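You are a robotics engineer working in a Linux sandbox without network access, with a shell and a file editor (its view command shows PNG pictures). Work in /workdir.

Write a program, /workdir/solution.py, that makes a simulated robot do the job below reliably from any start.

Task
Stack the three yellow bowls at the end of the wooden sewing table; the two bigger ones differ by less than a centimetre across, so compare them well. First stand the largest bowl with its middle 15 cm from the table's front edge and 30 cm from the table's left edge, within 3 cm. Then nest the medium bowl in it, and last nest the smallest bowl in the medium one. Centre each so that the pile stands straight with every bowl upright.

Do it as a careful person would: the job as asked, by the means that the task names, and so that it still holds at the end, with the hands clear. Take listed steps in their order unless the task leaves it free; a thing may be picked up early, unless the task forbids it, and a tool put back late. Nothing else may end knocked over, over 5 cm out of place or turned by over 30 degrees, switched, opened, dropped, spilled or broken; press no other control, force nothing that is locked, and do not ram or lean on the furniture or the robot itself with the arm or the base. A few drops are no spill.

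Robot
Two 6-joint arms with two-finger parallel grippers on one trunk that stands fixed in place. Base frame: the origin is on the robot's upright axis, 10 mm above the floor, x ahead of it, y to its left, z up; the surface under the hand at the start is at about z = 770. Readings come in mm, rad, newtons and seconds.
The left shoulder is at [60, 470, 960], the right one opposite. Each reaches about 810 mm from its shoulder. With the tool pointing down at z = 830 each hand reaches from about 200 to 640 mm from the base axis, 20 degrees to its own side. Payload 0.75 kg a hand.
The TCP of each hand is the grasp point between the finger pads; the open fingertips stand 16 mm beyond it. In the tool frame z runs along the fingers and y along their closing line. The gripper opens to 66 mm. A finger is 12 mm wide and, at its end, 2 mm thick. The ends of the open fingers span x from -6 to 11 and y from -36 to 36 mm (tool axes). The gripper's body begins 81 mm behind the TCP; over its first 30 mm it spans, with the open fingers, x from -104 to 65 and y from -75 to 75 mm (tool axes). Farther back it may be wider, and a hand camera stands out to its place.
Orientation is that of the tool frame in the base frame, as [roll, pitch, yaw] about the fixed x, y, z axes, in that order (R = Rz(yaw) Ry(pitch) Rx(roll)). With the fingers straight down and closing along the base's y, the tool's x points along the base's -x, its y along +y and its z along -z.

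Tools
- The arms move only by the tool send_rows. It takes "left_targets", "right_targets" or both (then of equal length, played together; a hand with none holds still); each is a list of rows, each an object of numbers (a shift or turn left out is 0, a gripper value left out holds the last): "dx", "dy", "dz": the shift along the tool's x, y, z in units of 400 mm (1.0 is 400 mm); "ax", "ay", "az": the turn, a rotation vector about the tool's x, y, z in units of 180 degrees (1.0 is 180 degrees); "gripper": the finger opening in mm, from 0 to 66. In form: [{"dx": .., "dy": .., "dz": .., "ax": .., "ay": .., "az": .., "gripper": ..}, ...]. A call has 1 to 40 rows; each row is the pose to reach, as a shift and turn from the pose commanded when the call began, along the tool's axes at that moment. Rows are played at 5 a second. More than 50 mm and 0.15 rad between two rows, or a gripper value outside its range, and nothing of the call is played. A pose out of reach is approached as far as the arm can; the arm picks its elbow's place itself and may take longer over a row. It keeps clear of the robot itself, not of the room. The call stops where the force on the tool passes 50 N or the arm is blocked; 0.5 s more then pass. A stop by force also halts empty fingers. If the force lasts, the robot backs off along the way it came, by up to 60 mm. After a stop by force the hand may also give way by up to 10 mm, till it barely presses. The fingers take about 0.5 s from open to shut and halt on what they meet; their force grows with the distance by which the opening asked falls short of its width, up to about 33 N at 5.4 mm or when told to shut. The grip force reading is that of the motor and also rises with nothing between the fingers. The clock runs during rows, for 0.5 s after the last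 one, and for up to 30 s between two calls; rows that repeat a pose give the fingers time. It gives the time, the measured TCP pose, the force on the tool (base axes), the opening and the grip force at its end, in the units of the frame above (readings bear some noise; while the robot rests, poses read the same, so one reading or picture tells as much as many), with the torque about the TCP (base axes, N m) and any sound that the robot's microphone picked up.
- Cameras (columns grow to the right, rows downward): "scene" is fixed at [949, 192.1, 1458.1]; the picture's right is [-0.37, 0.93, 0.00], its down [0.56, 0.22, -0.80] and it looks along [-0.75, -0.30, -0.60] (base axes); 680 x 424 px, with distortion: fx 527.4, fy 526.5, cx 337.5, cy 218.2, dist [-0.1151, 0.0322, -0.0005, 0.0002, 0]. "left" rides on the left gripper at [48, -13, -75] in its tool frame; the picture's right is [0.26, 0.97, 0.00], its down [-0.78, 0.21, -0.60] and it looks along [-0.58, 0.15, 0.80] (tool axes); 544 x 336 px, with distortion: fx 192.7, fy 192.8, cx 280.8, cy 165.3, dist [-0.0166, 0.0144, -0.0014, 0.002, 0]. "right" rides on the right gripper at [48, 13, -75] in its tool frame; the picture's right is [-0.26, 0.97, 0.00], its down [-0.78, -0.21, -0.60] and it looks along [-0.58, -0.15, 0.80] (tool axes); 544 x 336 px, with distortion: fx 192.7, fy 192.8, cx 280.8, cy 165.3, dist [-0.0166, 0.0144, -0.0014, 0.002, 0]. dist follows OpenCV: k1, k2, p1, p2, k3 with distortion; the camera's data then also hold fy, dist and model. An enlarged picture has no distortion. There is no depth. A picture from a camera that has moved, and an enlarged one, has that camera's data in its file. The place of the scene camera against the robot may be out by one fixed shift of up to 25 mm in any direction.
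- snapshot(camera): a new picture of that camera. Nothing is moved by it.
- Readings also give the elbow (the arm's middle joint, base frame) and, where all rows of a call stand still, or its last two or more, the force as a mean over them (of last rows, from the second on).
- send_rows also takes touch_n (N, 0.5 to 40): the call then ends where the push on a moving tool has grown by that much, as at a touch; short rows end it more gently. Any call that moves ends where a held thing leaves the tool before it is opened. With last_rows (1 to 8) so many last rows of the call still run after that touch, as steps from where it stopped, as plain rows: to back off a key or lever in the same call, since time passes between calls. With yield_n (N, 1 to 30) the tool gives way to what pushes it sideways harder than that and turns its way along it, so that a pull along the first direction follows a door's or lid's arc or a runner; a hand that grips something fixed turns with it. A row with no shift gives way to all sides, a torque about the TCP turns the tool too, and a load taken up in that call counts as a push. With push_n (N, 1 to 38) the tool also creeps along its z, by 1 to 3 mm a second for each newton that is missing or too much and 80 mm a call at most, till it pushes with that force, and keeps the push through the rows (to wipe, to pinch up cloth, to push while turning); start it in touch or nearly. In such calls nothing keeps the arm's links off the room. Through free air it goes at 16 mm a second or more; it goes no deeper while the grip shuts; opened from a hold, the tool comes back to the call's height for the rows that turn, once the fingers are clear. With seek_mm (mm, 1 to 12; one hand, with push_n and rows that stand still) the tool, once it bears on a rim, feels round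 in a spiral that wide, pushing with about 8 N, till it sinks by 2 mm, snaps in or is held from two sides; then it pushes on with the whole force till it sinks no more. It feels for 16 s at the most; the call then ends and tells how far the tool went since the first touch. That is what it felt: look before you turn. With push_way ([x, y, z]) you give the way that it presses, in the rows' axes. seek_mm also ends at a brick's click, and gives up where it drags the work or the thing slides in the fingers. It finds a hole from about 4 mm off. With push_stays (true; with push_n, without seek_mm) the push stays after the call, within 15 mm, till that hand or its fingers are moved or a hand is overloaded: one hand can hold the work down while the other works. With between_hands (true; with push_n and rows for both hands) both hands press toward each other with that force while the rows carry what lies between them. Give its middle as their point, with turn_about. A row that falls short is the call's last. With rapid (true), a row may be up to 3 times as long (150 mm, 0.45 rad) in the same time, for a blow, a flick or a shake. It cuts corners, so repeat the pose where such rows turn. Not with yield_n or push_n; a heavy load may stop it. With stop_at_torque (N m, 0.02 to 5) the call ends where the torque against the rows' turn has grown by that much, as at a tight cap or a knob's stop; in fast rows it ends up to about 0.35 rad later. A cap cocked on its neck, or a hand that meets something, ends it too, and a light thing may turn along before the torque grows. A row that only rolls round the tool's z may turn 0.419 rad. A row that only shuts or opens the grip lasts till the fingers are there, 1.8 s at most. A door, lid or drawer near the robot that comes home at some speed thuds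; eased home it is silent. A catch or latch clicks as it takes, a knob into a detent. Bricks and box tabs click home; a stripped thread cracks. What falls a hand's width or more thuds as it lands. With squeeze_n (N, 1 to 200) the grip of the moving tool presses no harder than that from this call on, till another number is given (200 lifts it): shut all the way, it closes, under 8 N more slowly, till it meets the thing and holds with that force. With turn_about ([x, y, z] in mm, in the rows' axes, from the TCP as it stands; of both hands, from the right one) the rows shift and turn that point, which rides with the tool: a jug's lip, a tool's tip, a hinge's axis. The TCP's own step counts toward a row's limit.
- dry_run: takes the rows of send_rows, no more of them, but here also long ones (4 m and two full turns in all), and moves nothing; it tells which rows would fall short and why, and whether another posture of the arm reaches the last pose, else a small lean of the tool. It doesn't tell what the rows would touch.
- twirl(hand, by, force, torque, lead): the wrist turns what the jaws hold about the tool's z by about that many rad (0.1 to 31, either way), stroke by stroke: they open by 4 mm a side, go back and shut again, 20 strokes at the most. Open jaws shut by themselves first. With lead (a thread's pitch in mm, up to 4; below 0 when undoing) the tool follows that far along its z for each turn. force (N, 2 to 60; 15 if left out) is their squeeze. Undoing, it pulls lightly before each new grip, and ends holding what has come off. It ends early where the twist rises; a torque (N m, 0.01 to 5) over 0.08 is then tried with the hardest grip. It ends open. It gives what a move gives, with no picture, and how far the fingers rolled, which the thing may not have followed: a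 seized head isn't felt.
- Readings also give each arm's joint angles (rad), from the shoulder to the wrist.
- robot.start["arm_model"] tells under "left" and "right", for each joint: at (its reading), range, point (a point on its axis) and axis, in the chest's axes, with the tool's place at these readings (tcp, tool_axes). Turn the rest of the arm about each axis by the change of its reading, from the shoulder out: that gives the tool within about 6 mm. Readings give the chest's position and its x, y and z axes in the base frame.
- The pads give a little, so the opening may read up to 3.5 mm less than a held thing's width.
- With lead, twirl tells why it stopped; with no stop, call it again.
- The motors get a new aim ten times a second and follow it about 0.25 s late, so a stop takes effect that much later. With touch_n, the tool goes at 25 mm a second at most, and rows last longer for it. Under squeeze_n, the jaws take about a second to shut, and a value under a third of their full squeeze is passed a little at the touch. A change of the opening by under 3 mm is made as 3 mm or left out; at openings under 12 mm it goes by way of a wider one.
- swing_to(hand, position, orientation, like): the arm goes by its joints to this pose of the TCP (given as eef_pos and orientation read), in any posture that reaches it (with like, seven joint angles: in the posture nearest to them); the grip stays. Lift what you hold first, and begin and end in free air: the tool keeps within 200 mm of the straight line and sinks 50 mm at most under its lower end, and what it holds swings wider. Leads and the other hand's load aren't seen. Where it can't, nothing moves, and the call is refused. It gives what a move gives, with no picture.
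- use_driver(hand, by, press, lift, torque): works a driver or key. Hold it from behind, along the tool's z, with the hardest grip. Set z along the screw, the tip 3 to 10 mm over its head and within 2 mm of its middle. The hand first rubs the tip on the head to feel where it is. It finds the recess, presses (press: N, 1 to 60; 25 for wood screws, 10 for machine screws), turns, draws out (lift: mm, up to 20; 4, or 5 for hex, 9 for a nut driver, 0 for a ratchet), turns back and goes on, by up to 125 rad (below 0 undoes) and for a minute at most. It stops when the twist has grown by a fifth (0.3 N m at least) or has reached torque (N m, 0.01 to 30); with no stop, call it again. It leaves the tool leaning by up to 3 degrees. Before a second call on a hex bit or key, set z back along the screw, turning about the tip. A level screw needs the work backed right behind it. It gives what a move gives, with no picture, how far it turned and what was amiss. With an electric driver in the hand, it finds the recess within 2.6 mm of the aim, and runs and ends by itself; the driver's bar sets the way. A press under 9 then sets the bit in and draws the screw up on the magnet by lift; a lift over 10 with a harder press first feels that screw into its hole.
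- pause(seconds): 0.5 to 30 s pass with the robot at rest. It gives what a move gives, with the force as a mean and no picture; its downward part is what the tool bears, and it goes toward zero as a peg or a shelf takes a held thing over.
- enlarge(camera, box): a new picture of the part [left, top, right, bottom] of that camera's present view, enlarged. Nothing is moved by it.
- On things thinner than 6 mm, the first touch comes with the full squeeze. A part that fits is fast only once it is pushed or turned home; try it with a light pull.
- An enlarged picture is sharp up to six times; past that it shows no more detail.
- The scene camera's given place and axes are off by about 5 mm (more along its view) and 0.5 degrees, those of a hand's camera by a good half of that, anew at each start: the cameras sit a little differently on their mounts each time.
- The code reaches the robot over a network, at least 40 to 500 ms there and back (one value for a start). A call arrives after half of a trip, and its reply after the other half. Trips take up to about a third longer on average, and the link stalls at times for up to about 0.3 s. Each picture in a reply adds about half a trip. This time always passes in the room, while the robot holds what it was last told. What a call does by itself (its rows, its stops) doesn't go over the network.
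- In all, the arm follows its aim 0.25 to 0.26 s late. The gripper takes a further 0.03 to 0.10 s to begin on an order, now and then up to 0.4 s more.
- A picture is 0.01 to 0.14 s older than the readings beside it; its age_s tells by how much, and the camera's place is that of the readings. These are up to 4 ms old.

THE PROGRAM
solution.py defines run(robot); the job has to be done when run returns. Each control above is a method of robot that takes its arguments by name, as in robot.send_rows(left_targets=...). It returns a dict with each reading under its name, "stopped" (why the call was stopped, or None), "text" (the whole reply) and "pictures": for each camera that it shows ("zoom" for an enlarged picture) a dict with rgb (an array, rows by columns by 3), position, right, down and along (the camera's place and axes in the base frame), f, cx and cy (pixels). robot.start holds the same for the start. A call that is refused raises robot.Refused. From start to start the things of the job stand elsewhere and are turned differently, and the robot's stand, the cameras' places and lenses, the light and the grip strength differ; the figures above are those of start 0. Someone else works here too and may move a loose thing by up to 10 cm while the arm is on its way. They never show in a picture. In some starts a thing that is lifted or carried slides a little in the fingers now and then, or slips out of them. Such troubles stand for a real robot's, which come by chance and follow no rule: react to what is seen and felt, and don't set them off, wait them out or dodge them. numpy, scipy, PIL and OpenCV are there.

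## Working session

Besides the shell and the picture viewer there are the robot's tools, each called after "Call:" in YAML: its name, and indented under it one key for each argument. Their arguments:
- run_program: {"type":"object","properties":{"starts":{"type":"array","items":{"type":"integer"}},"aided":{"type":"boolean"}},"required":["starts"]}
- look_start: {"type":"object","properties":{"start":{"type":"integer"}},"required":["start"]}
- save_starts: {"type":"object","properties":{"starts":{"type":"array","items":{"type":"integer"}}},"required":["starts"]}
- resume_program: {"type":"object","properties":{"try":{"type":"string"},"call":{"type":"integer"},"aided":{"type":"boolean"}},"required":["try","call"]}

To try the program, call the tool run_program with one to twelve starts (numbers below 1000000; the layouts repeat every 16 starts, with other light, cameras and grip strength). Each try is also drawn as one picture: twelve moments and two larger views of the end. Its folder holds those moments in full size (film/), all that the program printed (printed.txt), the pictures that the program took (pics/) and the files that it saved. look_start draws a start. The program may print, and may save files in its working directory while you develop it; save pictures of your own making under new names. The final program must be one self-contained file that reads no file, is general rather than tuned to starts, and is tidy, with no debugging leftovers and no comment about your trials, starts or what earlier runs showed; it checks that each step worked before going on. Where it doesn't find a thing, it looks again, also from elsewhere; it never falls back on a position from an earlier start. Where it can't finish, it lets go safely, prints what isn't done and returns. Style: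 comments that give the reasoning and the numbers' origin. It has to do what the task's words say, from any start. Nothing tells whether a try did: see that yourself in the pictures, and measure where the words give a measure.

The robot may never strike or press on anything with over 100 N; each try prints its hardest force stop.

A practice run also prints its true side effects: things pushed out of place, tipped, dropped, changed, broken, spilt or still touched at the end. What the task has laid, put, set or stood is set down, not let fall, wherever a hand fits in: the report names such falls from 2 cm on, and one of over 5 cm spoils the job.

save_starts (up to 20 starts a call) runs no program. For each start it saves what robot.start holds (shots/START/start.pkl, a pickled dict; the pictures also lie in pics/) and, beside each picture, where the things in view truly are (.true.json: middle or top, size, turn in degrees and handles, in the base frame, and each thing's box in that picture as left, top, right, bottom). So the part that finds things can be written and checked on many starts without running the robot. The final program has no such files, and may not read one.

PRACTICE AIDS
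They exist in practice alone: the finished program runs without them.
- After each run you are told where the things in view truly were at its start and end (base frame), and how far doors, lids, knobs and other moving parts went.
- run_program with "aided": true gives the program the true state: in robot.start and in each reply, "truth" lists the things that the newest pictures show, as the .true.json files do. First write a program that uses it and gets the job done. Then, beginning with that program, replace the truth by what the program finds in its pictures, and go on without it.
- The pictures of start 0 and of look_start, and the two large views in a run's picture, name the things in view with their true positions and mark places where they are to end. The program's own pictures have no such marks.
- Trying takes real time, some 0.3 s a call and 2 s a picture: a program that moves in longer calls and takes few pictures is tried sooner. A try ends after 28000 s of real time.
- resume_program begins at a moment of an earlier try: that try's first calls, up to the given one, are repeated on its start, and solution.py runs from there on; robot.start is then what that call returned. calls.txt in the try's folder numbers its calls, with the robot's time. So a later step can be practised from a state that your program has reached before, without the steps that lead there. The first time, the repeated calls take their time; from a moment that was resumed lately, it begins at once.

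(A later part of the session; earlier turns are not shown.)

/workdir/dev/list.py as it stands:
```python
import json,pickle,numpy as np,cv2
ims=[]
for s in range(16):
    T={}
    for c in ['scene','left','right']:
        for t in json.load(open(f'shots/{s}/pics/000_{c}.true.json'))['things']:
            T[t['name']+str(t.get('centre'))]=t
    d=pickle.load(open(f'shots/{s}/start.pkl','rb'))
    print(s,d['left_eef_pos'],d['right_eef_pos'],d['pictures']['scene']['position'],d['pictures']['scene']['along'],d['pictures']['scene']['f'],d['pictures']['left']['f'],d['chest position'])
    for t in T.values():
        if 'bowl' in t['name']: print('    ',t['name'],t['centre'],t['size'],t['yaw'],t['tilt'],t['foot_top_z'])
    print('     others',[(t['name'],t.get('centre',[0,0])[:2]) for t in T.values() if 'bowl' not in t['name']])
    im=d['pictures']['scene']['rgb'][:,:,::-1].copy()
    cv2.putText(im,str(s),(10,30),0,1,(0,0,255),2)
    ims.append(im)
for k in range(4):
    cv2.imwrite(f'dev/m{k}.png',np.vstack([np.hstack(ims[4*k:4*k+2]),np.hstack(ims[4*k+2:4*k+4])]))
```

View /workdir/dev/m0.png

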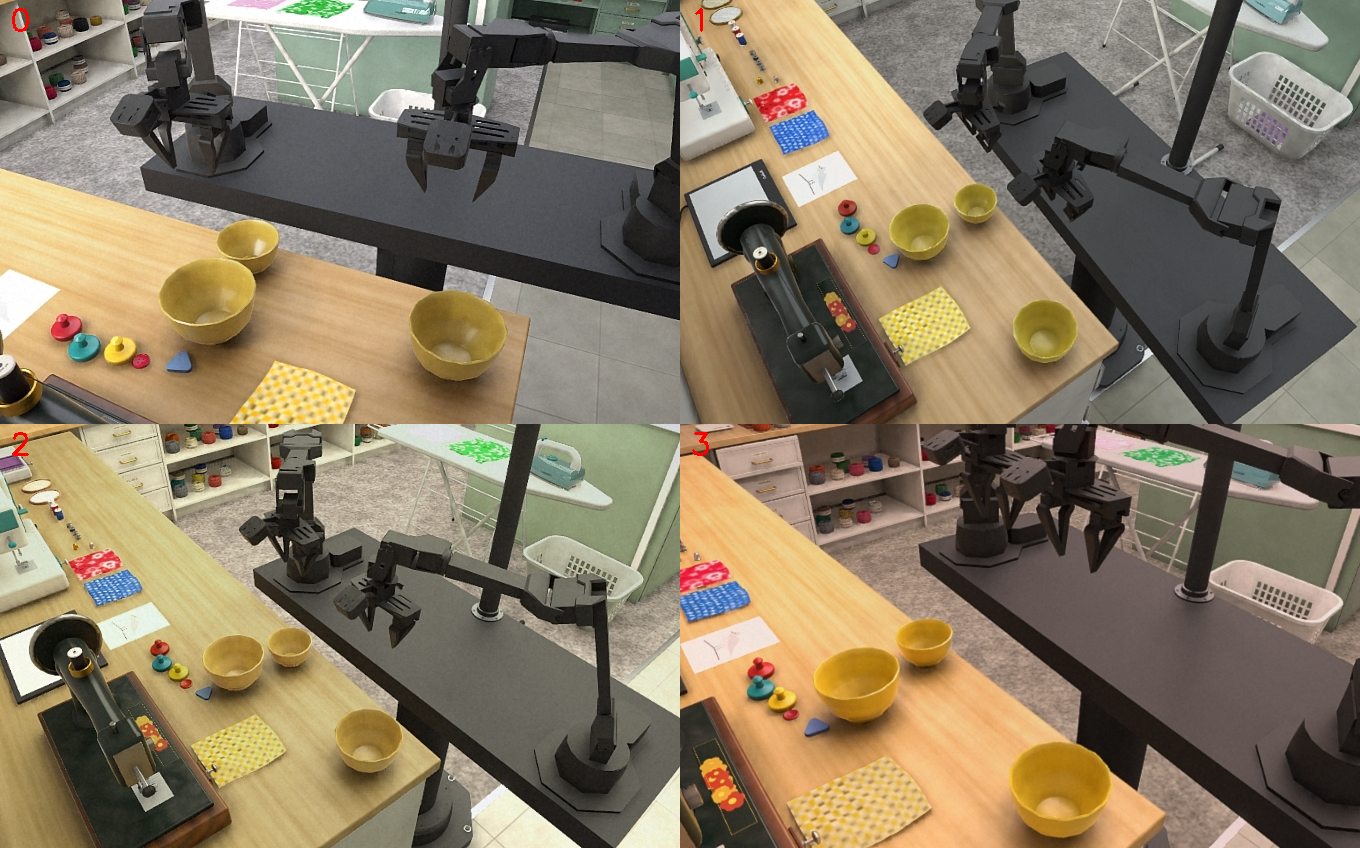

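View /workdir/dev/m1.png

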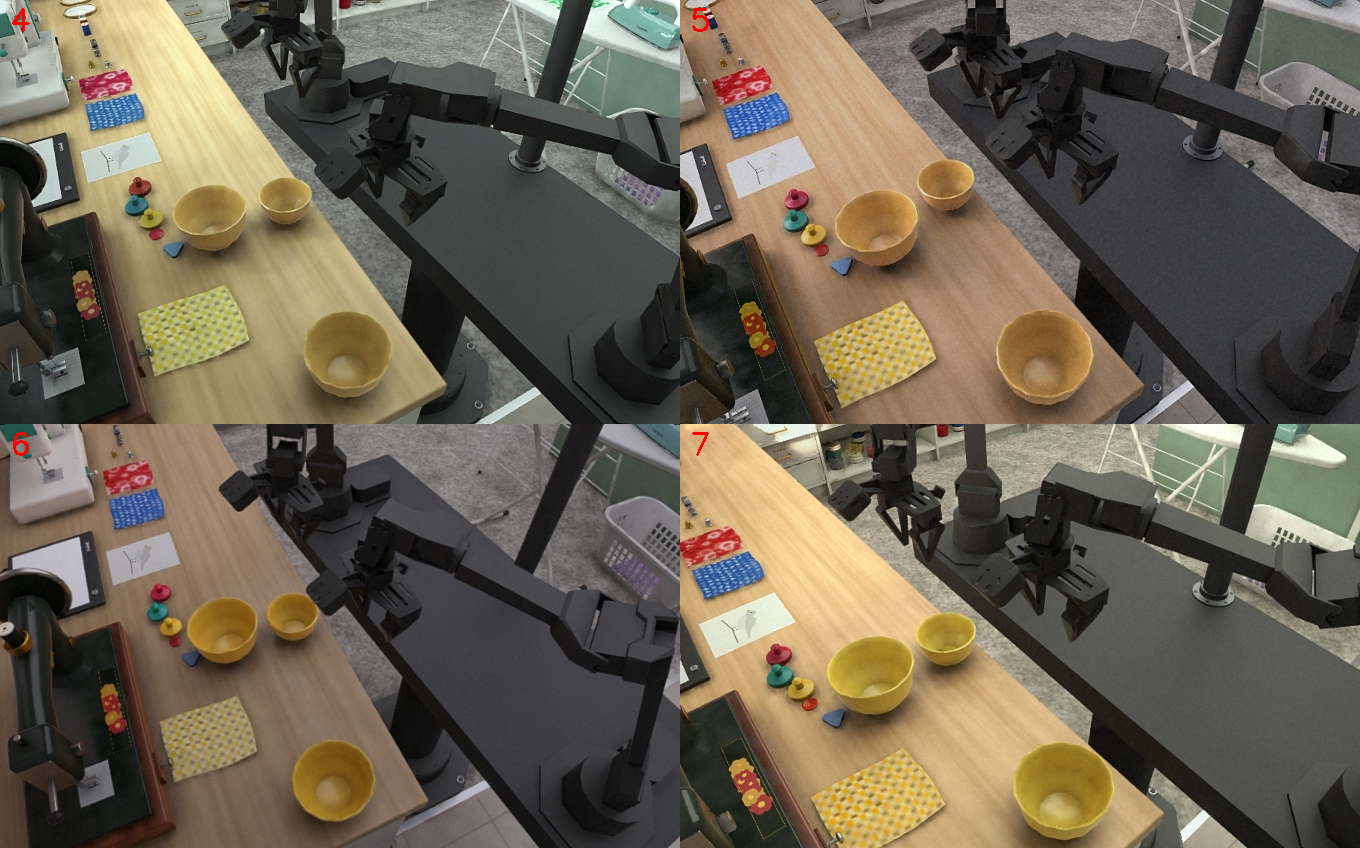

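View /workdir/dev/m2.png

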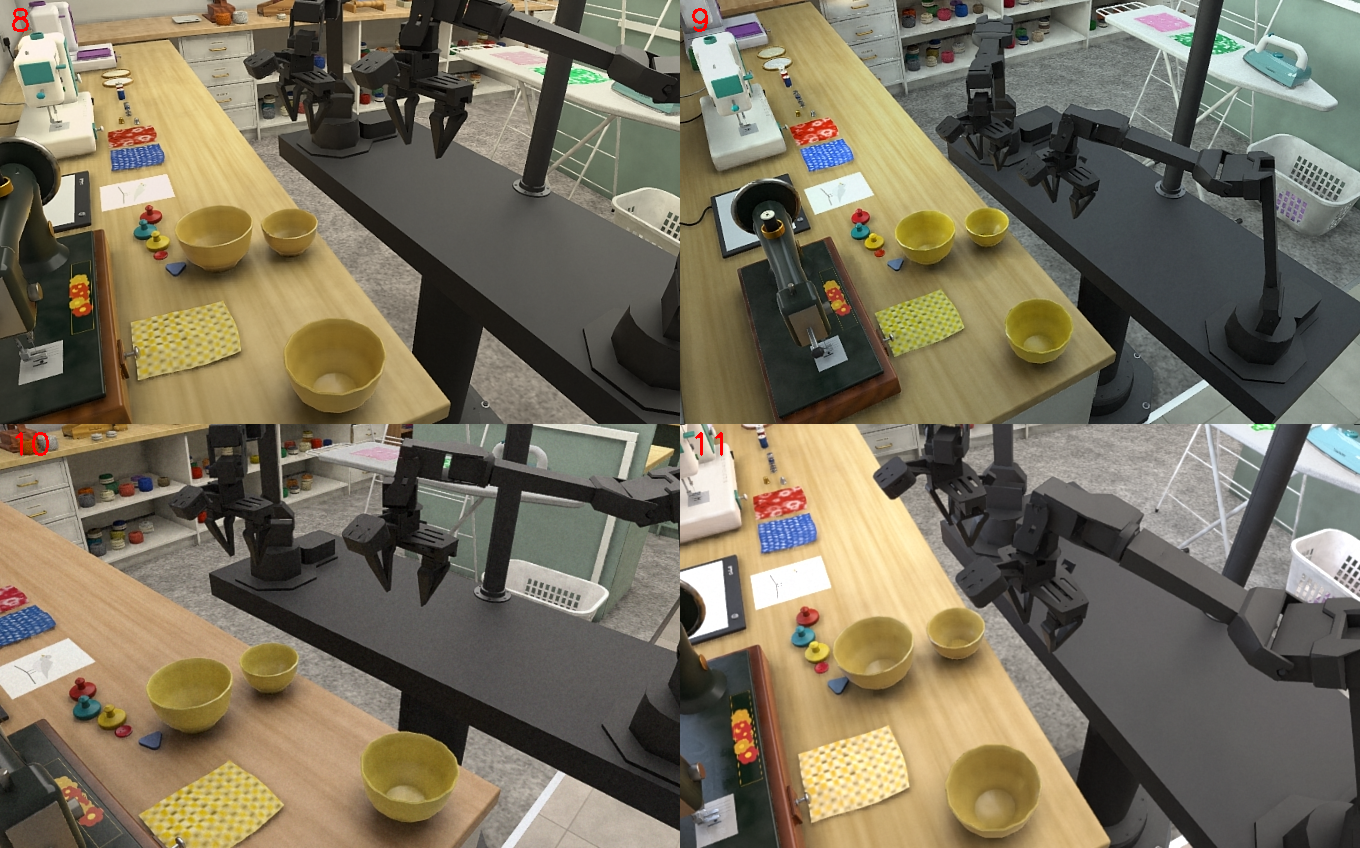

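View /workdir/dev/m3.png

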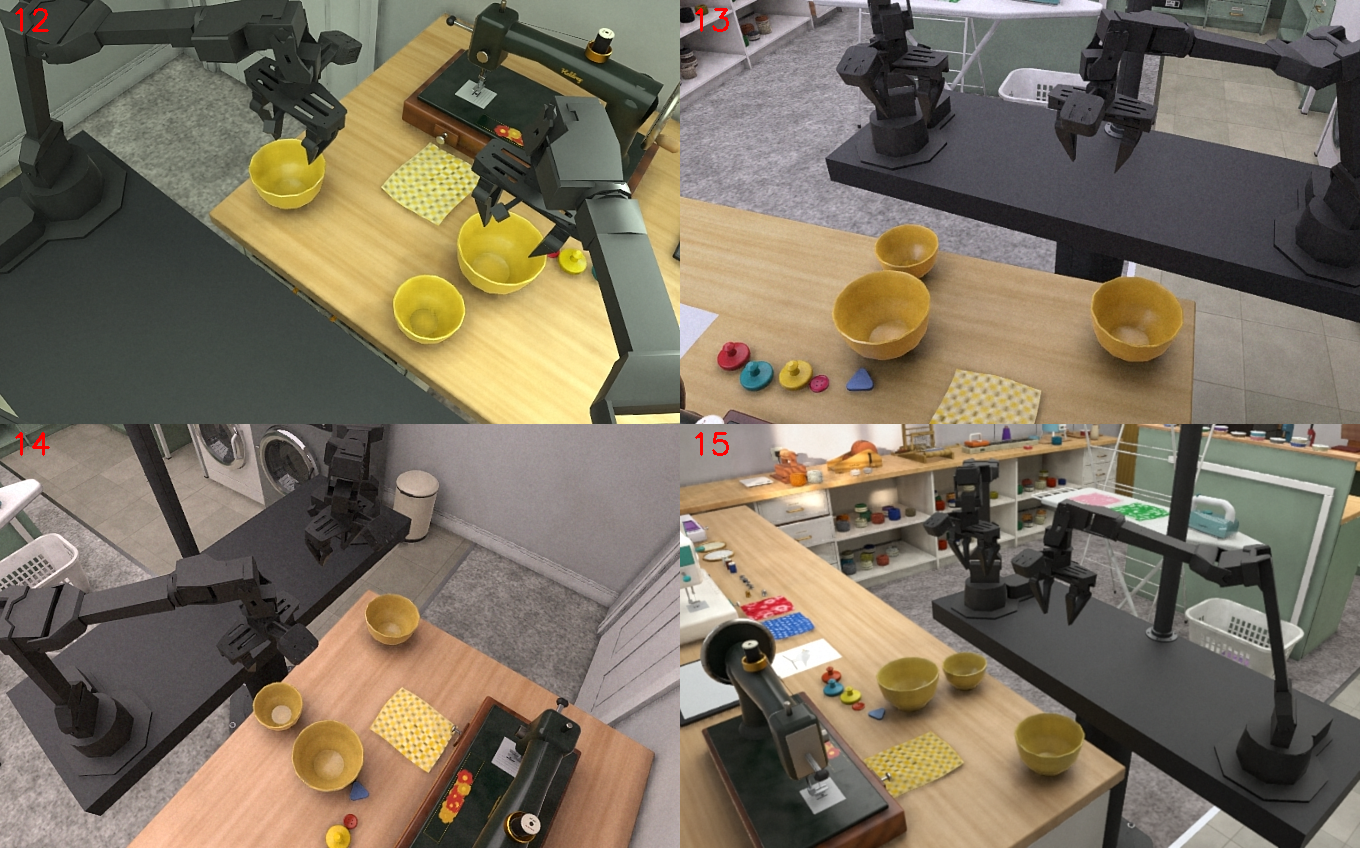

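```bash
cd /workdir; cat > dev/list2.py <<'E'
import json,pickle,numpy as np,cv2
ims=[]
for s in range(16):
    for c in ['scene','left','right']:
        for t in json.load(open(f'shots/{s}/pics/000_{c}.true.json'))['things']:
            if 'table' in t['name']: print(s,c,t)
    d=pickle.load(open(f'shots/{s}/start.pkl','rb'))
    ims.append(np.hstack([d['pictures'][c]['rgb'][:,:,::-1] for c in ['right','left']]))
cv2.imwrite('dev/h0.png',np.vstack([ims[i] for i in (1,5,8)]))
E
python3 dev/list2.py
```

```text
1 scene {'name': 'sewing table top', 'top': [612.0, -1042.0, 788.0], 'size': [2600.0, 480.0], 'yaw': -85.0}
1 left {'name': 'sewing table top', 'top': [612.0, -1042.0, 788.0], 'size': [2600.0, 480.0], 'yaw': -85.0}
1 right {'name': 'sewing table top', 'top': [612.0, -1042.0, 788.0], 'size': [2600.0, 480.0], 'yaw': -85.0}
2 scene {'name': 'sewing table top', 'top': [451.0, -1173.0, 781.0], 'size': [2600.0, 480.0], 'yaw': -92.0}
2 left {'name': 'sewing table top', 'top': [451.0, -1173.0, 781.0], 'size': [2600.0, 480.0], 'yaw': -92.0}
2 right {'name': 'sewing table top', 'top': [451.0, -1173.0, 781.0], 'size': [2600.0, 480.0], 'yaw': -92.0}
3 scene {'name': 'sewing table top', 'top': [641.0, -1026.0, 774.0], 'size': [2600.0, 480.0], 'yaw': -85.0}
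3 left {'name': 'sewing table top', 'top': [641.0, -1026.0, 774.0], 'size': [2600.0, 480.0], 'yaw': -85.0}
3 right {'name': 'sewing table top', 'top': [641.0, -1026.0, 774.0], 'size': [2600.0, 480.0], 'yaw': -85.0}
4 scene {'name': 'sewing table top', 'top': [445.0, -1110.0, 790.0], 'size': [2600.0, 480.0], 'yaw': -95.0}
4 left {'name': 'sewing table top', 'top': [445.0, -1110.0, 790.0], 'size': [2600.0, 480.0], 'yaw': -95.0}
4 right {'name': 'sewing table top', 'top': [445.0, -1110.0, 790.0], 'size': [2600.0, 480.0], 'yaw': -95.0}
5 scene {'name': 'sewing table top', 'top': [534.0, -1061.0, 788.0], 'size': [2600.0, 480.0], 'yaw': -89.0}
5 left {'name': 'sewing table top', 'top': [534.0, -1061.0, 788.0], 'size': [2600.0, 480.0], 'yaw': -89.0}
5 right {'name': 'sewing table top', 'top': [534.0, -1061.0, 788.0], 'size': [2600.0, 480.0], 'yaw': -89.0}
6 scene {'name': 'sewing table top', 'top': [402.0, -1119.0, 784.0], 'size': [2600.0, 480.0], 'yaw': -96.0}
6 left {'name': 'sewing table top', 'top': [402.0, -1119.0, 784.0], 'size': [2600.0, 480.0], 'yaw': -96.0}
6 right {'name': 'sewing table top', 'top': [402.0, -1119.0, 784.0], 'size': [2600.0, 480.0], 'yaw': -96.0}
7 scene {'name': 'sewing table top', 'top': [511.0, -1140.0, 773.0], 'size': [2600.0, 480.0], 'yaw': -89.0}
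7 left {'name': 'sewing table top', 'top': [511.0, -1140.0, 773.0], 'size': [2600.0, 480.0], 'yaw': -89.0}
7 right {'name': 'sewing table top', 'top': [511.0, -1140.0, 773.0], 'size': [2600.0, 480.0], 'yaw': -89.0}
8 scene {'name': 'sewing table top', 'top': [445.0, -1090.0, 775.0], 'size': [2600.0, 480.0], 'yaw': -96.0}
8 left {'name': 'sewing table top', 'top': [445.0, -1090.0, 775.0], 'size': [2600.0, 480.0], 'yaw': -96.0}
8 right {'name': 'sewing table top', 'top': [445.0, -1090.0, 775.0], 'size': [2600.0, 480.0], 'yaw': -96.0}
9 scene {'name': 'sewing table top', 'top': [395.0, -1131.0, 788.0], 'size': [2600.0, 480.0], 'yaw': -96.0}
9 left {'name': 'sewing table top', 'top': [395.0, -1131.0, 788.0], 'size': [2600.0, 480.0], 'yaw': -96.0}
9 right {'name': 'sewing table top', 'top': [395.0, -1131.0, 788.0], 'size': [2600.0, 480.0], 'yaw': -96.0}
10 scene {'name': 'sewing table top', 'top': [528.0, -1115.0, 780.0], 'size': [2600.0, 480.0], 'yaw': -91.0}
10 left {'name': 'sewing table top', 'top': [528.0, -1115.0, 780.0], 'size': [2600.0, 480.0], 'yaw': -91.0}
10 right {'name': 'sewing table top', 'top': [528.0, -1115.0, 780.0], 'size': [2600.0, 480.0], 'yaw': -91.0}
11 scene {'name': 'sewing table top', 'top': [434.0, -1154.0, 773.0], 'size': [2600.0, 480.0], 'yaw': -94.0}
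11 left {'name': 'sewing table top', 'top': [434.0, -1154.0, 773.0], 'size': [2600.0, 480.0], 'yaw': -94.0}
11 right {'name': 'sewing table top', 'top': [434.0, -1154.0, 773.0], 'size': [2600.0, 480.0], 'yaw': -94.0}
14 scene {'name': 'sewing table top', 'top': [568.0, -1085.0, 787.0], 'size': [2600.0, 480.0], 'yaw': -87.0}
14 left {'name': 'sewing table top', 'top': [568.0, -1085.0, 787.0], 'size': [2600.0, 480.0], 'yaw': -87.0}
14 right {'name': 'sewing table top', 'top': [568.0, -1085.0, 787.0], 'size': [2600.0, 480.0], 'yaw': -87.0}
15 scene {'name': 'sewing table top', 'top': [506.0, -1148.0, 773.0], 'size': [2600.0, 480.0], 'yaw': -89.0}
15 left {'name': 'sewing table top', 'top': [506.0, -1148.0, 773.0], 'size': [2600.0, 480.0], 'yaw': -89.0}
15 right {'name': 'sewing table top', 'top': [506.0, -1148.0, 773.0], 'size': [2600.0, 480.0], 'yaw': -89.0}
```

View /workdir/dev/h0.png

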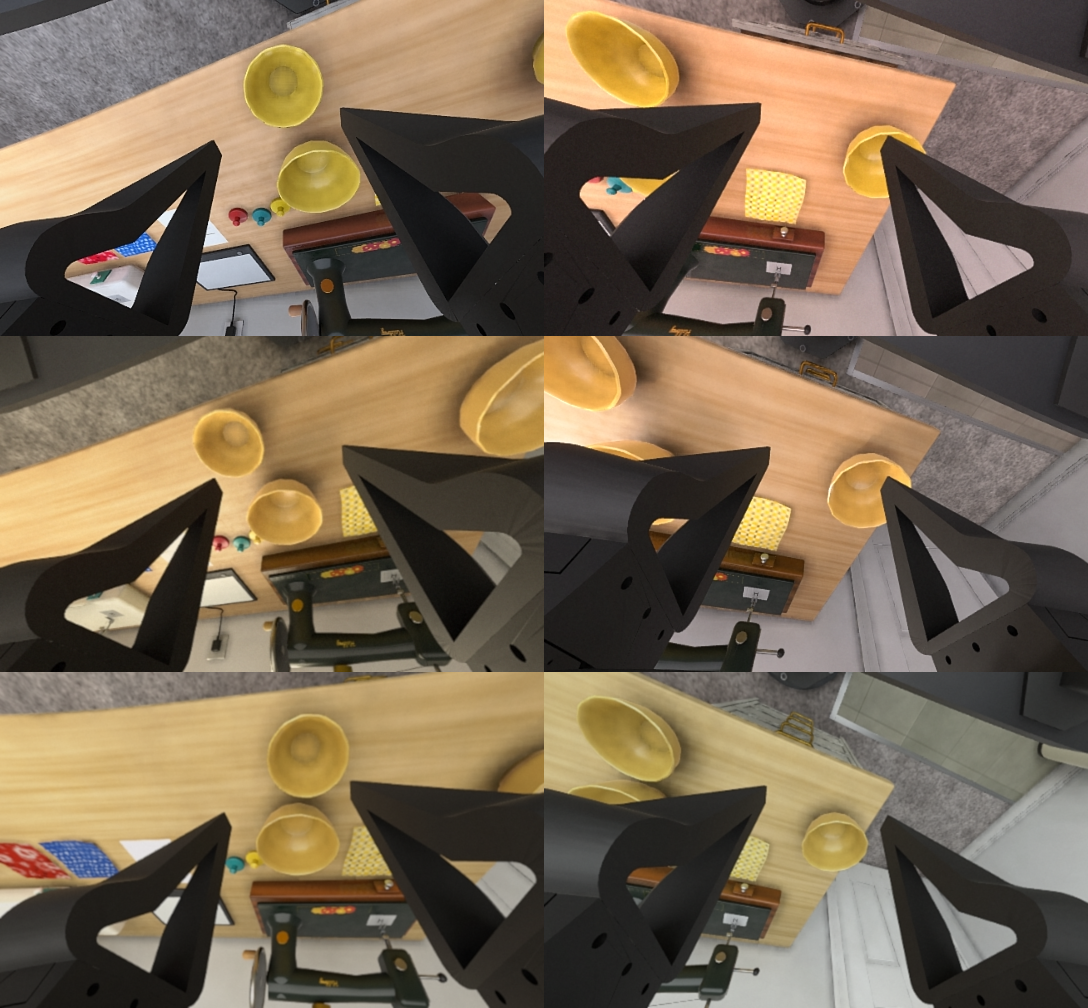

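Call:
save_starts:
  starts: [16,17,18,19,20,21,22,23,24,25,26,27,28,29,30,31,32,33,34,35]

```text
shots/16: start.pkl, pics/000_scene.true.json, pics/000_right.true.json, pics/000_left.true.json
shots/17: start.pkl, pics/000_scene.true.json, pics/000_right.true.json, pics/000_left.true.json
shots/18: start.pkl, pics/000_scene.true.json, pics/000_right.true.json, pics/000_left.true.json
shots/19: start.pkl, pics/000_scene.true.json, pics/000_right.true.json, pics/000_left.true.json
shots/20: start.pkl, pics/000_scene.true.json, pics/000_right.true.json, pics/000_left.true.json
shots/21: start.pkl, pics/000_scene.true.json, pics/000_right.true.json, pics/000_left.true.json
shots/22: start.pkl, pics/000_scene.true.json, pics/000_right.true.json, pics/000_left.true.json
shots/23: start.pkl, pics/000_scene.true.json, pics/000_right.true.json, pics/000_left.true.json
shots/24: start.pkl, pics/000_scene.true.json, pics/000_right.true.json, pics/000_left.true.json
shots/25: start.pkl, pics/000_scene.true.json, pics/000_right.true.json, pics/000_left.true.json
shots/26: start.pkl, pics/000_scene.true.json, pics/000_right.true.json, pics/000_left.true.json
shots/27: start.pkl, pics/000_scene.true.json, pics/000_right.true.json, pics/000_left.true.json
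shots/28: start.pkl, pics/000_scene.true.json, pics/000_right.true.json, pics/000_left.true.json
shots/29: start.pkl, pics/000_scene.true.json, pics/000_right.true.json, pics/000_left.true.json
shots/30: start.pkl, pics/000_scene.true.json, pics/000_right.true.json, pics/000_left.true.json
shots/31: start.pkl, pics/000_scene.true.json, pics/000_right.true.json, pics/000_left.true.json
shots/32: start.pkl, pics/000_scene.true.json, pics/000_right.true.json, pics/000_left.true.json
shots/33: start.pkl, pics/000_scene.true.json, pics/000_right.true.json, pics/000_left.true.json
shots/34: start.pkl, pics/000_scene.true.json, pics/000_right.true.json, pics/000_left.true.json
shots/35: start.pkl, pics/000_scene.true.json, pics/000_right.true.json, pics/000_left.true.json
```

```bash
cd /workdir; sed -e 's/range(16)/range(16,36)/; s/range(4):/range(5):/; s/dev\/m{k}/dev\/n{k}/; /others/d' dev/list.py > dev/list3.py; python3 dev/list3.py | cut -c1-170 | head -44
```

```text
16 [334.8, 116.4, 1046.3] [296.9, -194.2, 1114.7] [ 740.9 -325.1 1613.1] [-0.4649  0.353  -0.8119] 382.4 192.7 [0.1, 0.1, 960.1]
     large bowl [476.0, -225.0, 816.0] [153.0, 149.0, 91.0] 89.0 0 [770.0, 861.0]
     medium bowl [402.0, 156.0, 814.0] [145.0, 141.0, 87.0] -141.0 0 [770.0, 858.0]
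     small bowl [315.0, -245.0, 804.0] [116.0, 114.0, 68.0] 105.0 0 [770.0, 838.0]
17 [309.1, 173.7, 1062.4] [324.1, -141.8, 1061.6] [ 575.8 -393.8 1626.3] [-0.2817  0.5055 -0.8155] 384.6 192.7 [-0.1, -0.0, 959.9]
     large bowl [504.0, -138.0, 832.0] [146.0, 142.0, 87.0] 95.0 0 [789.0, 876.0]
     medium bowl [383.0, 243.0, 830.0] [138.0, 135.0, 84.0] -1.0 0 [789.0, 872.0]
     small bowl [339.0, -162.0, 821.0] [111.0, 109.0, 65.0] 122.0 0 [788.0, 853.0]
18 [286.6, 49.4, 1056.1] [451.0, -377.0, 1057.2] [ 535.2  420.3 1579.4] [-0.3397 -0.5699 -0.7483] 503.4 192.7 [0.1, 0.0, 960.0]
     large bowl [448.0, -263.0, 826.0] [150.0, 146.0, 90.0] 88.0 0 [781.0, 871.0]
     medium bowl [358.0, 126.0, 824.0] [142.0, 139.0, 86.0] -3.0 0 [781.0, 867.0]
     small bowl [299.0, -238.0, 815.0] [114.0, 112.0, 67.0] 88.0 0 [781.0, 848.0]
19 [319.8, 153.2, 1047.1] [278.2, -82.4, 1092.5] [ 645.7  605.8 1458.6] [-0.3925 -0.6769 -0.6227] 508.1 192.7 [0.0, 0.1, 960.1]
     large bowl [532.0, -122.0, 818.0] [146.0, 142.0, 87.0] 95.0 0 [774.0, 862.0]
     medium bowl [394.0, 255.0, 816.0] [138.0, 135.0, 84.0] 126.0 0 [774.0, 858.0]
     small bowl [368.0, -194.0, 807.0] [111.0, 109.0, 65.0] -148.0 0 [774.0, 839.0]
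20 [263.7, 120.7, 1096.4] [312.3, -166.8, 1062.5] [ 935.1  137.7 1568.3] [-0.6814 -0.1876 -0.7074] 527.4 192.7 [0.2, -0.0, 960.0]
     large bowl [493.0, -201.0, 833.0] [145.0, 141.0, 87.0] 85.0 0 [790.0, 876.0]
     medium bowl [434.0, 200.0, 831.0] [137.0, 134.0, 83.0] -60.0 0 [790.0, 873.0]
     small bowl [336.0, -181.0, 822.0] [110.0, 108.0, 64.0] 3.0 0 [790.0, 854.0]
21 [276.7, 89.0, 1064.3] [267.6, -111.5, 1115.6] [ 754.  365. 1587.] [-0.5189 -0.4018 -0.7545] 527.4 192.7 [0.0, 0.1, 960.2]
     large bowl [487.0, -152.0, 834.0] [152.0, 149.0, 91.0] 91.0 0 [788.0, 879.0]
     medium bowl [377.0, 230.0, 832.0] [144.0, 141.0, 87.0] 109.0 0 [788.0, 875.0]
     small bowl [322.0, -202.0, 822.0] [116.0, 113.0, 68.0] -104.0 0 [788.0, 856.0]
22 [265.4, 117.6, 1083.6] [267.5, -111.5, 1107.5] [ 917.8   21.2 1583.1] [-0.6876 -0.0548 -0.724 ] 527.4 192.7 [0.1, 0.0, 960.0]
     large bowl [473.0, -211.0, 829.0] [150.0, 146.0, 90.0] 84.0 0 [784.0, 874.0]
     medium bowl [442.0, 195.0, 827.0] [142.0, 138.0, 86.0] -168.0 0 [784.0, 870.0]
     small bowl [322.0, -179.0, 818.0] [114.0, 111.0, 66.0] 87.0 0 [784.0, 851.0]
23 [281.3, 70.5, 1087.7] [310.3, -171.3, 1080.7] [ 571.8  591.4 1394.2] [-0.3834 -0.7574 -0.5285] 502.7 192.7 [0.0, -0.0, 960.1]
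     large bowl [466.0, -230.0, 818.0] [152.0, 148.0, 91.0] 91.0 0 [773.0, 864.0]
     medium bowl [355.0, 153.0, 816.0] [144.0, 141.0, 87.0] -83.0 0 [773.0, 860.0]
     small bowl [302.0, -246.0, 806.0] [116.0, 113.0, 68.0] -70.0 0 [773.0, 840.0]
24 [314.8, 164.0, 1051.7] [314.5, -161.7, 1084.7] [ 762.   379.6 1630.8] [-0.4433 -0.4085 -0.7979] 527.4 192.7 [0.1, 0.1, 960.2]
     large bowl [512.0, -182.0, 821.0] [153.0, 149.0, 91.0] 84.0 0 [775.0, 866.0]
     medium bowl [476.0, 222.0, 819.0] [145.0, 141.0, 87.0] -68.0 0 [775.0, 862.0]
     small bowl [365.0, -146.0, 809.0] [117.0, 114.0, 68.0] 84.0 0 [775.0, 843.0]
25 [281.7, 70.5, 1095.7] [358.1, -217.1, 1064.1] [ 290.1  663.3 1445.1] [ 0.0264 -0.8146 -0.5794] 430.9 192.7 [-0.0, -0.2, 959.8]
     large bowl [463.0, -224.0, 833.0] [150.0, 146.0, 90.0] 84.0 0 [788.0, 878.0]
     medium bowl [418.0, 176.0, 831.0] [142.0, 139.0, 86.0] 27.0 0 [788.0, 874.0]
     small bowl [307.0, -180.0, 822.0] [115.0, 112.0, 67.0] -178.0 0 [788.0, 855.0]
26 [280.4, 73.9, 1053.4] [261.7, -125.1, 1113.9] [ 602.9  538.7 1552.5] [-0.3367 -0.6275 -0.7021] 499.5 192.7 [-0.1, -0.0, 960.0]
     large bowl [508.0, -205.0, 825.0] [148.0, 145.0, 89.0] 89.0 0 [780.0, 869.0]
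     medium bowl [411.0, 189.0, 823.0] [141.0, 137.0, 85.0] -120.0 0 [780.0, 865.0]
     small bowl [346.0, -181.0, 813.0] [113.0, 110.0, 66.0] 70.0 0 [780.0, 846.0]
```

View /workdir/dev/n0.png

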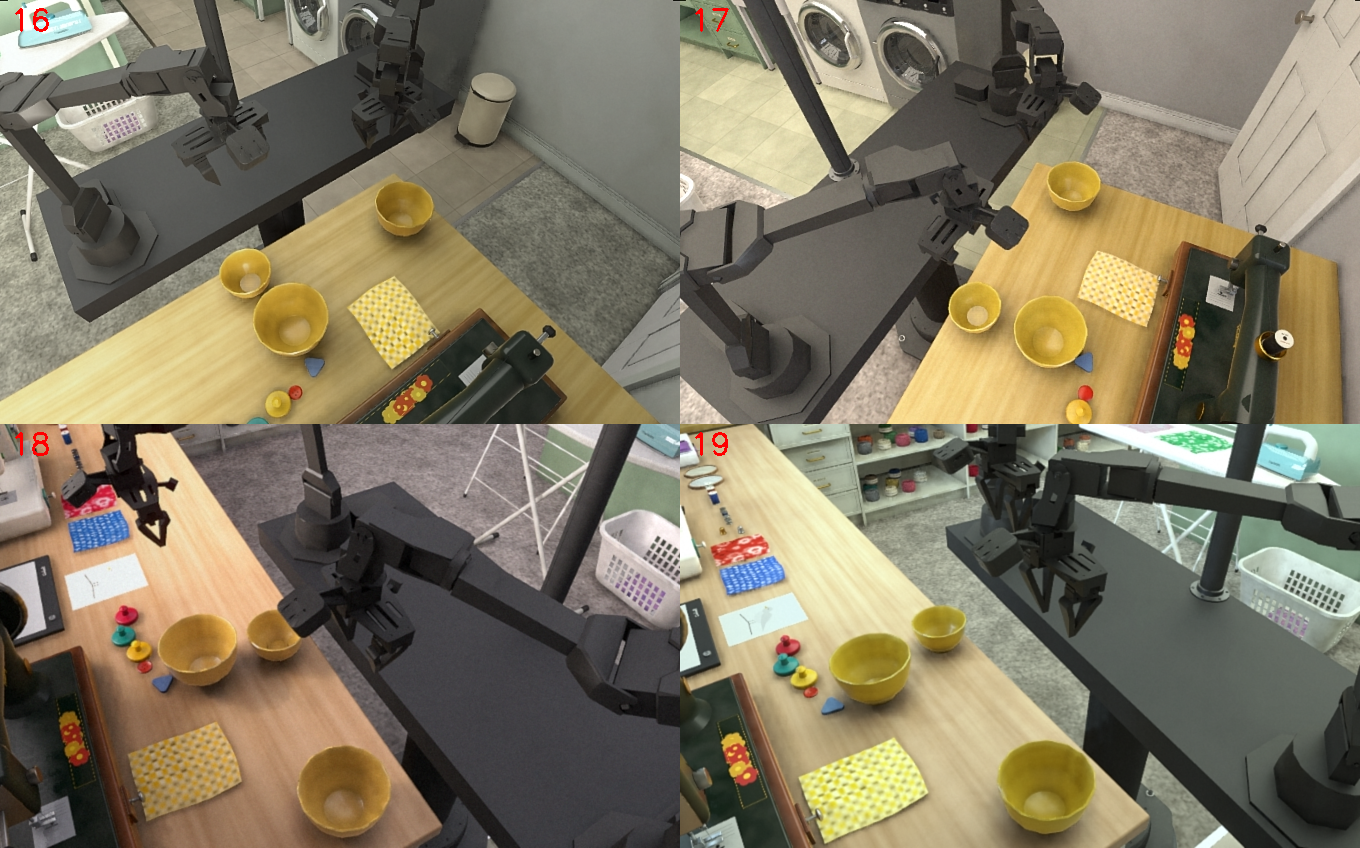

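```bash
cd /workdir; cat > solution.py <<'E'
import numpy as np, pickle, time
from scipy.spatial.transform import Rotation as Rot
LOG=[]
def rec(tag,r):
    LOG.append((tag,r)); return r
def pose(r,h):
    return np.array(r[h+'_eef_pos'],float), Rot.from_euler('xyz',r[h+'_orientation']).as_matrix()
DOWN=np.diag([-1.,1,-1])
def run(robot):
    r=rec('start',robot.start)
    print([a for a in dir(robot) if not a.startswith('_')])
    cmd={h:pose(r,h) for h in ('left','right')}
    def move(h,p,R,g=None,**kw):
        p0,R0=cmd[h]
        d=R0.T@(np.array(p)-p0); a=Rot.from_matrix(R0.T@R).as_rotvec()
        n=int(max(np.linalg.norm(d)/30,np.linalg.norm(a)/0.12))+1
        rows=[]
        for i in list(range(1,n+1))+[n]:
            row=dict(zip(['dx','dy','dz','ax','ay','az'],[float(x) for x in list(d*i/n/400)+list(a*i/n/np.pi)]))
            if g is not None: row['gripper']=g
            rows.append(row)
        r=rec('move',robot.send_rows(**{h+'_targets':rows},**kw))
        cmd[h]=(np.array(p,float),R)
        pm,Rm=pose(r,h)
        print(h,'t',r['t'],'cmd',np.round(p),'err',np.round(pm-p,1),np.round(np.degrees(Rot.from_matrix(Rm@R.T).as_rotvec()),2),r['stopped'],r[h+'_contact_force'],list(r['pictures']))
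        return r
    T={t['name']:t for t in r['truth']} if isinstance(r['truth'],list) else r['truth']
    print(r['truth'])
    for b in ([150,245,265,355],[400,280,515,390],[205,205,295,285]):
        z=rec('zoom',robot.enlarge(camera='scene',box=b))
    print(z['text'],{k:(v if k!='rgb' else v.shape) for k,v in z['pictures']['zoom'].items()})
    r=move('right',[430,-225,1020],DOWN)
    print(r['text'])
    z=rec('snap',robot.snapshot(camera='right'))
    print(z['text'],z.keys())
    z=rec('zoom',robot.enlarge(camera='right',box=[180,0,420,200]))
    print(z['text'],{k:(v if k!='rgb' else v.shape) for k,v in z['pictures']['zoom'].items()})
    for p,yaw in (([476,-225,950],0),([476,-150,920],0),([476,-150,920],1.0),([400,-34,1000],0),([400,-100,900],0),([400,-100,900],-1.0),([315,-245,950],0),([300,-400,1050],0)):
        r=move('right',p,Rot.from_euler('z',yaw).as_matrix()@DOWN)
        if 'right' not in r['pictures']: rec('snap',robot.snapshot(camera='right'))
    for p,yaw in (([402,156,1000],0),([402,220,920],0),([400,40,920],0),([400,40,920],1.0),([300,400,1050],0)):
        r=move('left',p,Rot.from_euler('z',yaw).as_matrix()@DOWN)
        if 'left' not in r['pictures']: rec('snap',robot.snapshot(camera='left'))
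    pickle.dump([(t,dict(r)) for t,r in LOG],open('log.pkl','wb'))
E
```

```text
(no output)
```

Call:
run_program:
  starts: [0]
  aided: true

```text
start 0: the program ran to its end; ended at 33 s after 32 calls; force stops 0; side effects: none; picture: runs/003_start0/film.png
truly, at the start (base frame, mm): large bowl middle [476.0, -225.0, 816.0], turned 89.0 degrees; medium bowl middle [402.0, 156.0, 814.0], turned -141.0 degrees; small bowl middle [315.0, -245.0, 804.0], turned 105.0 degrees; marking chalk middle [567.0, -238.0, 774.0], turned 48.0 degrees; pattern weight middle [583.0, -338.0, 789.0], turned 89.0 degrees; coat button middle [584.0, -298.0, 772.0], turned 112.0 degrees; pattern weight middle [602.0, -399.0, 789.0], turned 89.0 degrees; pattern weight middle [581.0, -458.0, 789.0], turned 89.0 degrees; hem piece middle [587.0, -36.0, 771.0], its own corners [[669.0, -111.0, 771.0], [675.0, 26.0, 771.0], [509.0, 37.0, 771.0], [502.0, -100.0, 772.0]], 100% lying open; thread spool middle [807.0, -193.0, 1057.0], turned -179.0 degrees; hand crank machine crank middle [803.0, -347.0, 977.0], turned to 0.0 degrees (shut 0.0, open 360.0); presser feet drawer middle [421.0, 26.0, 625.0], slid to 55.1 (shut 0.0, open 328.0)
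truly, at the end (base frame, mm): large bowl middle [476.0, -225.0, 816.0], turned 89.0 degrees; sewing table top top [485.0, -1136.0, 770.0], turned -91.0 degrees; medium bowl middle [402.0, 156.0, 814.0], turned -141.0 degrees; small bowl middle [315.0, -245.0, 804.0], turned 105.0 degrees; pattern weight middle [581.0, -458.0, 789.0], turned 89.0 degrees; pattern weight middle [583.0, -338.0, 789.0], turned 89.0 degrees; pattern weight middle [602.0, -399.0, 789.0], turned 89.0 degrees; coat button middle [584.0, -298.0, 772.0], turned 112.0 degrees; marking chalk middle [567.0, -238.0, 774.0], turned 48.0 degrees
truly, parts that move: hand crank machine crank turns from 0 (shut) to 360 (open) degrees: 0 at the start, 0 to 0 on the way, 0 at the end; presser feet drawer slides from 0 (shut) to 328 (open) mm: 55.1 at the start, 55.1 to 55.1 on the way, 55.1 at the end; hand crank machine bobbin drawer slides from 0 (shut) to 55 (open) mm: 0 at the start, 0 to 0 on the way, 0 at the end; hand crank machine needle bar slides from 0 (shut) to 24 (open) mm: 0 at the start, 0 to 0 on the way, 0 at the end; hand crank machine presser foot slides from 0 (shut) to 13 (open) mm: 0 at the start, 0 to 0 on the way, 0 at the end; hand crank machine foot lever turns from 0 (shut) to 50 (open) degrees: 0 at the start, 0 to 0 on the way, 0 at the end
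-0.09  0.17  0.02] None [-12.8, -9.5, -4.8] []
t: 1.6
left_eef_pos: [338.6, 105.4, 1046.6]
left_orientation: [3.131, -0.007, 3.139]
left_contact_force: [3.8, -5.4, 3.7]
left_ft_torque: [0.34, 0.31, -0.01]
left_grip_width: 66.0
left_grasp_force: 0.1
left_joint angles: [0.918, 0.367, 0.0, 1.114, 0.0, 1.676, 0.916]
left_elbow: [159.1, 341.0, 1218.8]
right_eef_pos: [428.9, -228.4, 1023.2]
right_orientation: [-3.14, -0.003, 3.142]
right_contact_force: [-12.8, -9.5, -4.8]
right_ft_torque: [-0.36, 0.32, 0.05]
right_grip_width: 66.0
right_grasp_force: 0.0
right_joint angles: [0.579, 0.286, 0.0, 1.311, 0.0, 1.548, 0.578]
right_elbow: [179.0, -392.0, 1231.0]
right joints allow a turn about the tool's z of: [2.443, -3.491]
chest position: [0.0, 0.1, 959.9]
chest axes: [[1.0, 0.0, 0.0], [0.0, 1.0, 0.0], [0.0, 0.0, 1.0]]
taken dict_keys(['stopped', 'text', 'taken', 'truth', 'pictures'])
1.66 times; it has an f, cx and cy of its own {'position': array([ 381.6, -215.4, 1098.1]), 'right': array([ 0.2549,  0.967 , -0.0034]), 'down': array([ 0.7782, -0.203 ,  0.5942]), 'along': array([ 0.5739, -0.154 , -0.8043]), 'f': 320.2, 'cx': 240.5, 'cy': 274.5, 'age_s': 0.091, 'rgb': (333, 544, 3)}
right t 3.3 cmd [ 476 -225  950] err [-2.7  0.8  3.7] [-0.09  0.29  0.02] None [-14.8, -8.1, -1.2] []
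right t 4.9 cmd [ 476 -150  920] err [ 1.  -1.3  4.7] [ 0.09 -0.11 -0.03] None [-17.5, -14.4, -4.1] []
right t 7.6 cmd [ 476 -150  920] err [ 0.9 -0.7  3.1] [-0.11 -0.17 -0.31] None [-17.7, -13.7, -4.0] []
right t 10.5 cmd [ 400  -34 1000] err [ 2.6 -0.3  5.5] [ 0.26 -0.63 -0.09] None [-7.5, -11.7, -2.4] []
right t 12.3 cmd [ 400 -100  900] err [ -0.5  -0.7 -15.4] [-1.58  1.21 -0.19] None [15.1, 18.7, -2.1] []
right t 15.2 cmd [ 400 -100  900] err [ -0.2  -1.7 -15.2] [-1.5   0.85  0.07] None [8.3, 8.7, -4.3] []
right t 17.9 cmd [ 315 -245  950] err [ 1.7  2.9 -5.8] [-0.61  0.23 -0.09] None [10.6, 10.4, -1.3] []
right t 20.2 cmd [ 300 -400 1050] err [-0.7  0.3 -7.9] [-0.21  0.69 -0.09] None [2.0, 3.0, -8.7] []
left t 22.0 cmd [ 402  156 1000] err [-1.8  0.3  5.2] [-0.21 -0.    0.21] None [4.5, -4.7, 6.5] []
left t 23.7 cmd [402 220 920] err [ 0.5 -0.1 -8.7] [0.61 1.09 0.03] None [14.3, -11.4, -0.6] []
left t 26.1 cmd [400  40 920] err [ 0.2 -0.3  4.1] [-0.21 -0.06 -0.15] None [-17.5, 23.5, -5.3] []
left t 28.8 cmd [400  40 920] err [ 0.2 -0.7  4. ] [-0.24  0.05 -0.42] None [-5.2, 5.3, 1.2] []
left t 32.6 cmd [ 300  400 1050] err [ 1.9  0.4 -0.9] [-0.61  0.4   0.38] None [11.3, -3.6, 3.9] []
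```

```bash
cd /workdir; ls -R runs/003_start0 | head -80; head -c 1500 runs/003_start0/printed.txt; grep -n "times" runs/003_start0/printed.txt; cat runs/003_start0/calls.txt | cut -c1-200 | head
```

```text
runs/003_start0:
calls.txt
film
film.png
log.pkl
pics
printed.txt
solution.py

runs/003_start0/film:
00_0s.png
01_8s.png
02_8s.png
03_15s.png
04_15s.png
05_20s.png
06_20s.png
07_26s.png
08_26s.png
09_33s.png
10_33s.png
11_33s.png

runs/003_start0/pics:
000_left.json
000_left.png
000_right.json
000_right.png
000_scene.json
000_scene.png
001_zoom.json
001_zoom.png
002_zoom.json
002_zoom.png
003_zoom.json
003_zoom.png
005_right.json
005_right.png
006_zoom.json
006_zoom.png
008_right.json
008_right.png
010_right.json
010_right.png
013_right.json
013_right.png
015_right.json
015_right.png
017_right.json
017_right.png
020_right.json
020_right.png
022_right.json
022_right.png
025_right.json
025_right.png
027_left.json
027_left.png
029_left.json
029_left.png
032_left.json
032_left.png
034_left.json
034_left.png
037_left.json
037_left.png
['Refused', 'start']
[{'name': 'large bowl', 'centre': [476.0, -225.0, 816.0], 'size': [153.0, 149.0, 91.0], 'yaw': 89.0, 'tilt': 0, 'foot_top_z': [770.0, 861.0]}, {'name': 'medium bowl', 'centre': [402.0, 156.0, 814.0], 'size': [145.0, 141.0, 87.0], 'yaw': -141.0, 'tilt': 0, 'foot_top_z': [770.0, 858.0]}, {'name': 'small bowl', 'centre': [315.0, -245.0, 804.0], 'size': [116.0, 114.0, 68.0], 'yaw': 105.0, 'tilt': 0, 'foot_top_z': [770.0, 838.0]}, {'name': 'marking chalk', 'centre': [567.0, -238.0, 774.0], 'size': [42.0, 38.0, 8.0], 'yaw': 48.0, 'tilt': 180, 'foot_top_z': [770.0, 778.0]}, {'name': 'pattern weight', 'centre': [583.0, -338.0, 789.0], 'size': [52.0, 52.0, 38.0], 'yaw': 89.0, 'tilt': 0, 'foot_top_z': [770.0, 808.0]}, {'name':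 'coat button', 'centre': [584.0, -298.0, 772.0], 'size': [29.0, 28.0, 4.0], 'yaw': 112.0, 'tilt': 0, 'foot_top_z': [770.0, 774.0]}, {'name': 'pattern weight', 'centre': [602.0, -399.0, 789.0], 'size': [52.0, 52.0, 38.0], 'yaw': 89.0, 'tilt': 0, 'foot_top_z': [770.0, 808.0]}, {'name': 'pattern weight', 'centre': [581.0, -458.0, 789.0], 'size': [52.0, 52.0, 38.0], 'yaw': 89.0, 'tilt': 0, 'foot_top_z': [770.0, 808.0]}, {'name': 'hem piece', 'centre': [587.0, -36.0, 771.0], 'corners': [[502.0, -100.0, 772.0], [669.0, -111.0, 771.0], [675.0, 26.0, 771.0], [509.0, 37.0, 771.0]], 'top_z': 772.0, 'own_corners': [[669.0, -111.0, 771.0], [675.0, 26.0, 771.0], [509.0, 37.0, 771.0], [502.0, -100.0, 772.0]], 'lies_open': 1.0}, {'name': 'thread spool', 'ce3:5.23 times; it has an f, cx and cy of its own {'position': array([ 949. ,  192.1, 1458.1]), 'right': array([-0.3685,  0.9296,  0.    ]), 'down': array([ 0.5558,  0.2203, -0.8016]), 'along': array([-0.7452, -0.2954, -0.5979]), 'f': 2760.2, 'cx': 801.1, 'cy': 69.5, 'age_s': 0.081, 'rgb': (423, 680, 3)}
26:1.66 times; it has an f, cx and cy of its own {'position': array([ 381.6, -215.4, 1098.1]), 'right': array([ 0.2549,  0.967 , -0.0034]), 'down': array([ 0.7782, -0.203 ,  0.5942]), 'along': array([ 0.5739, -0.154 , -0.8043]), 'f': 320.2, 'cx': 240.5, 'cy': 274.5, 'age_s': 0.091, 'rgb': (333, 544, 3)}
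1 0.1 s enlarge
2 0.2 s enlarge
3 0.4 s enlarge
4 1.6 s send_rows
5 1.7 s snapshot
6 1.9 s enlarge
7 3.3 s send_rows
8 3.4 s snapshot
9 4.9 s send_rows
10 5.0 s snapshot
```

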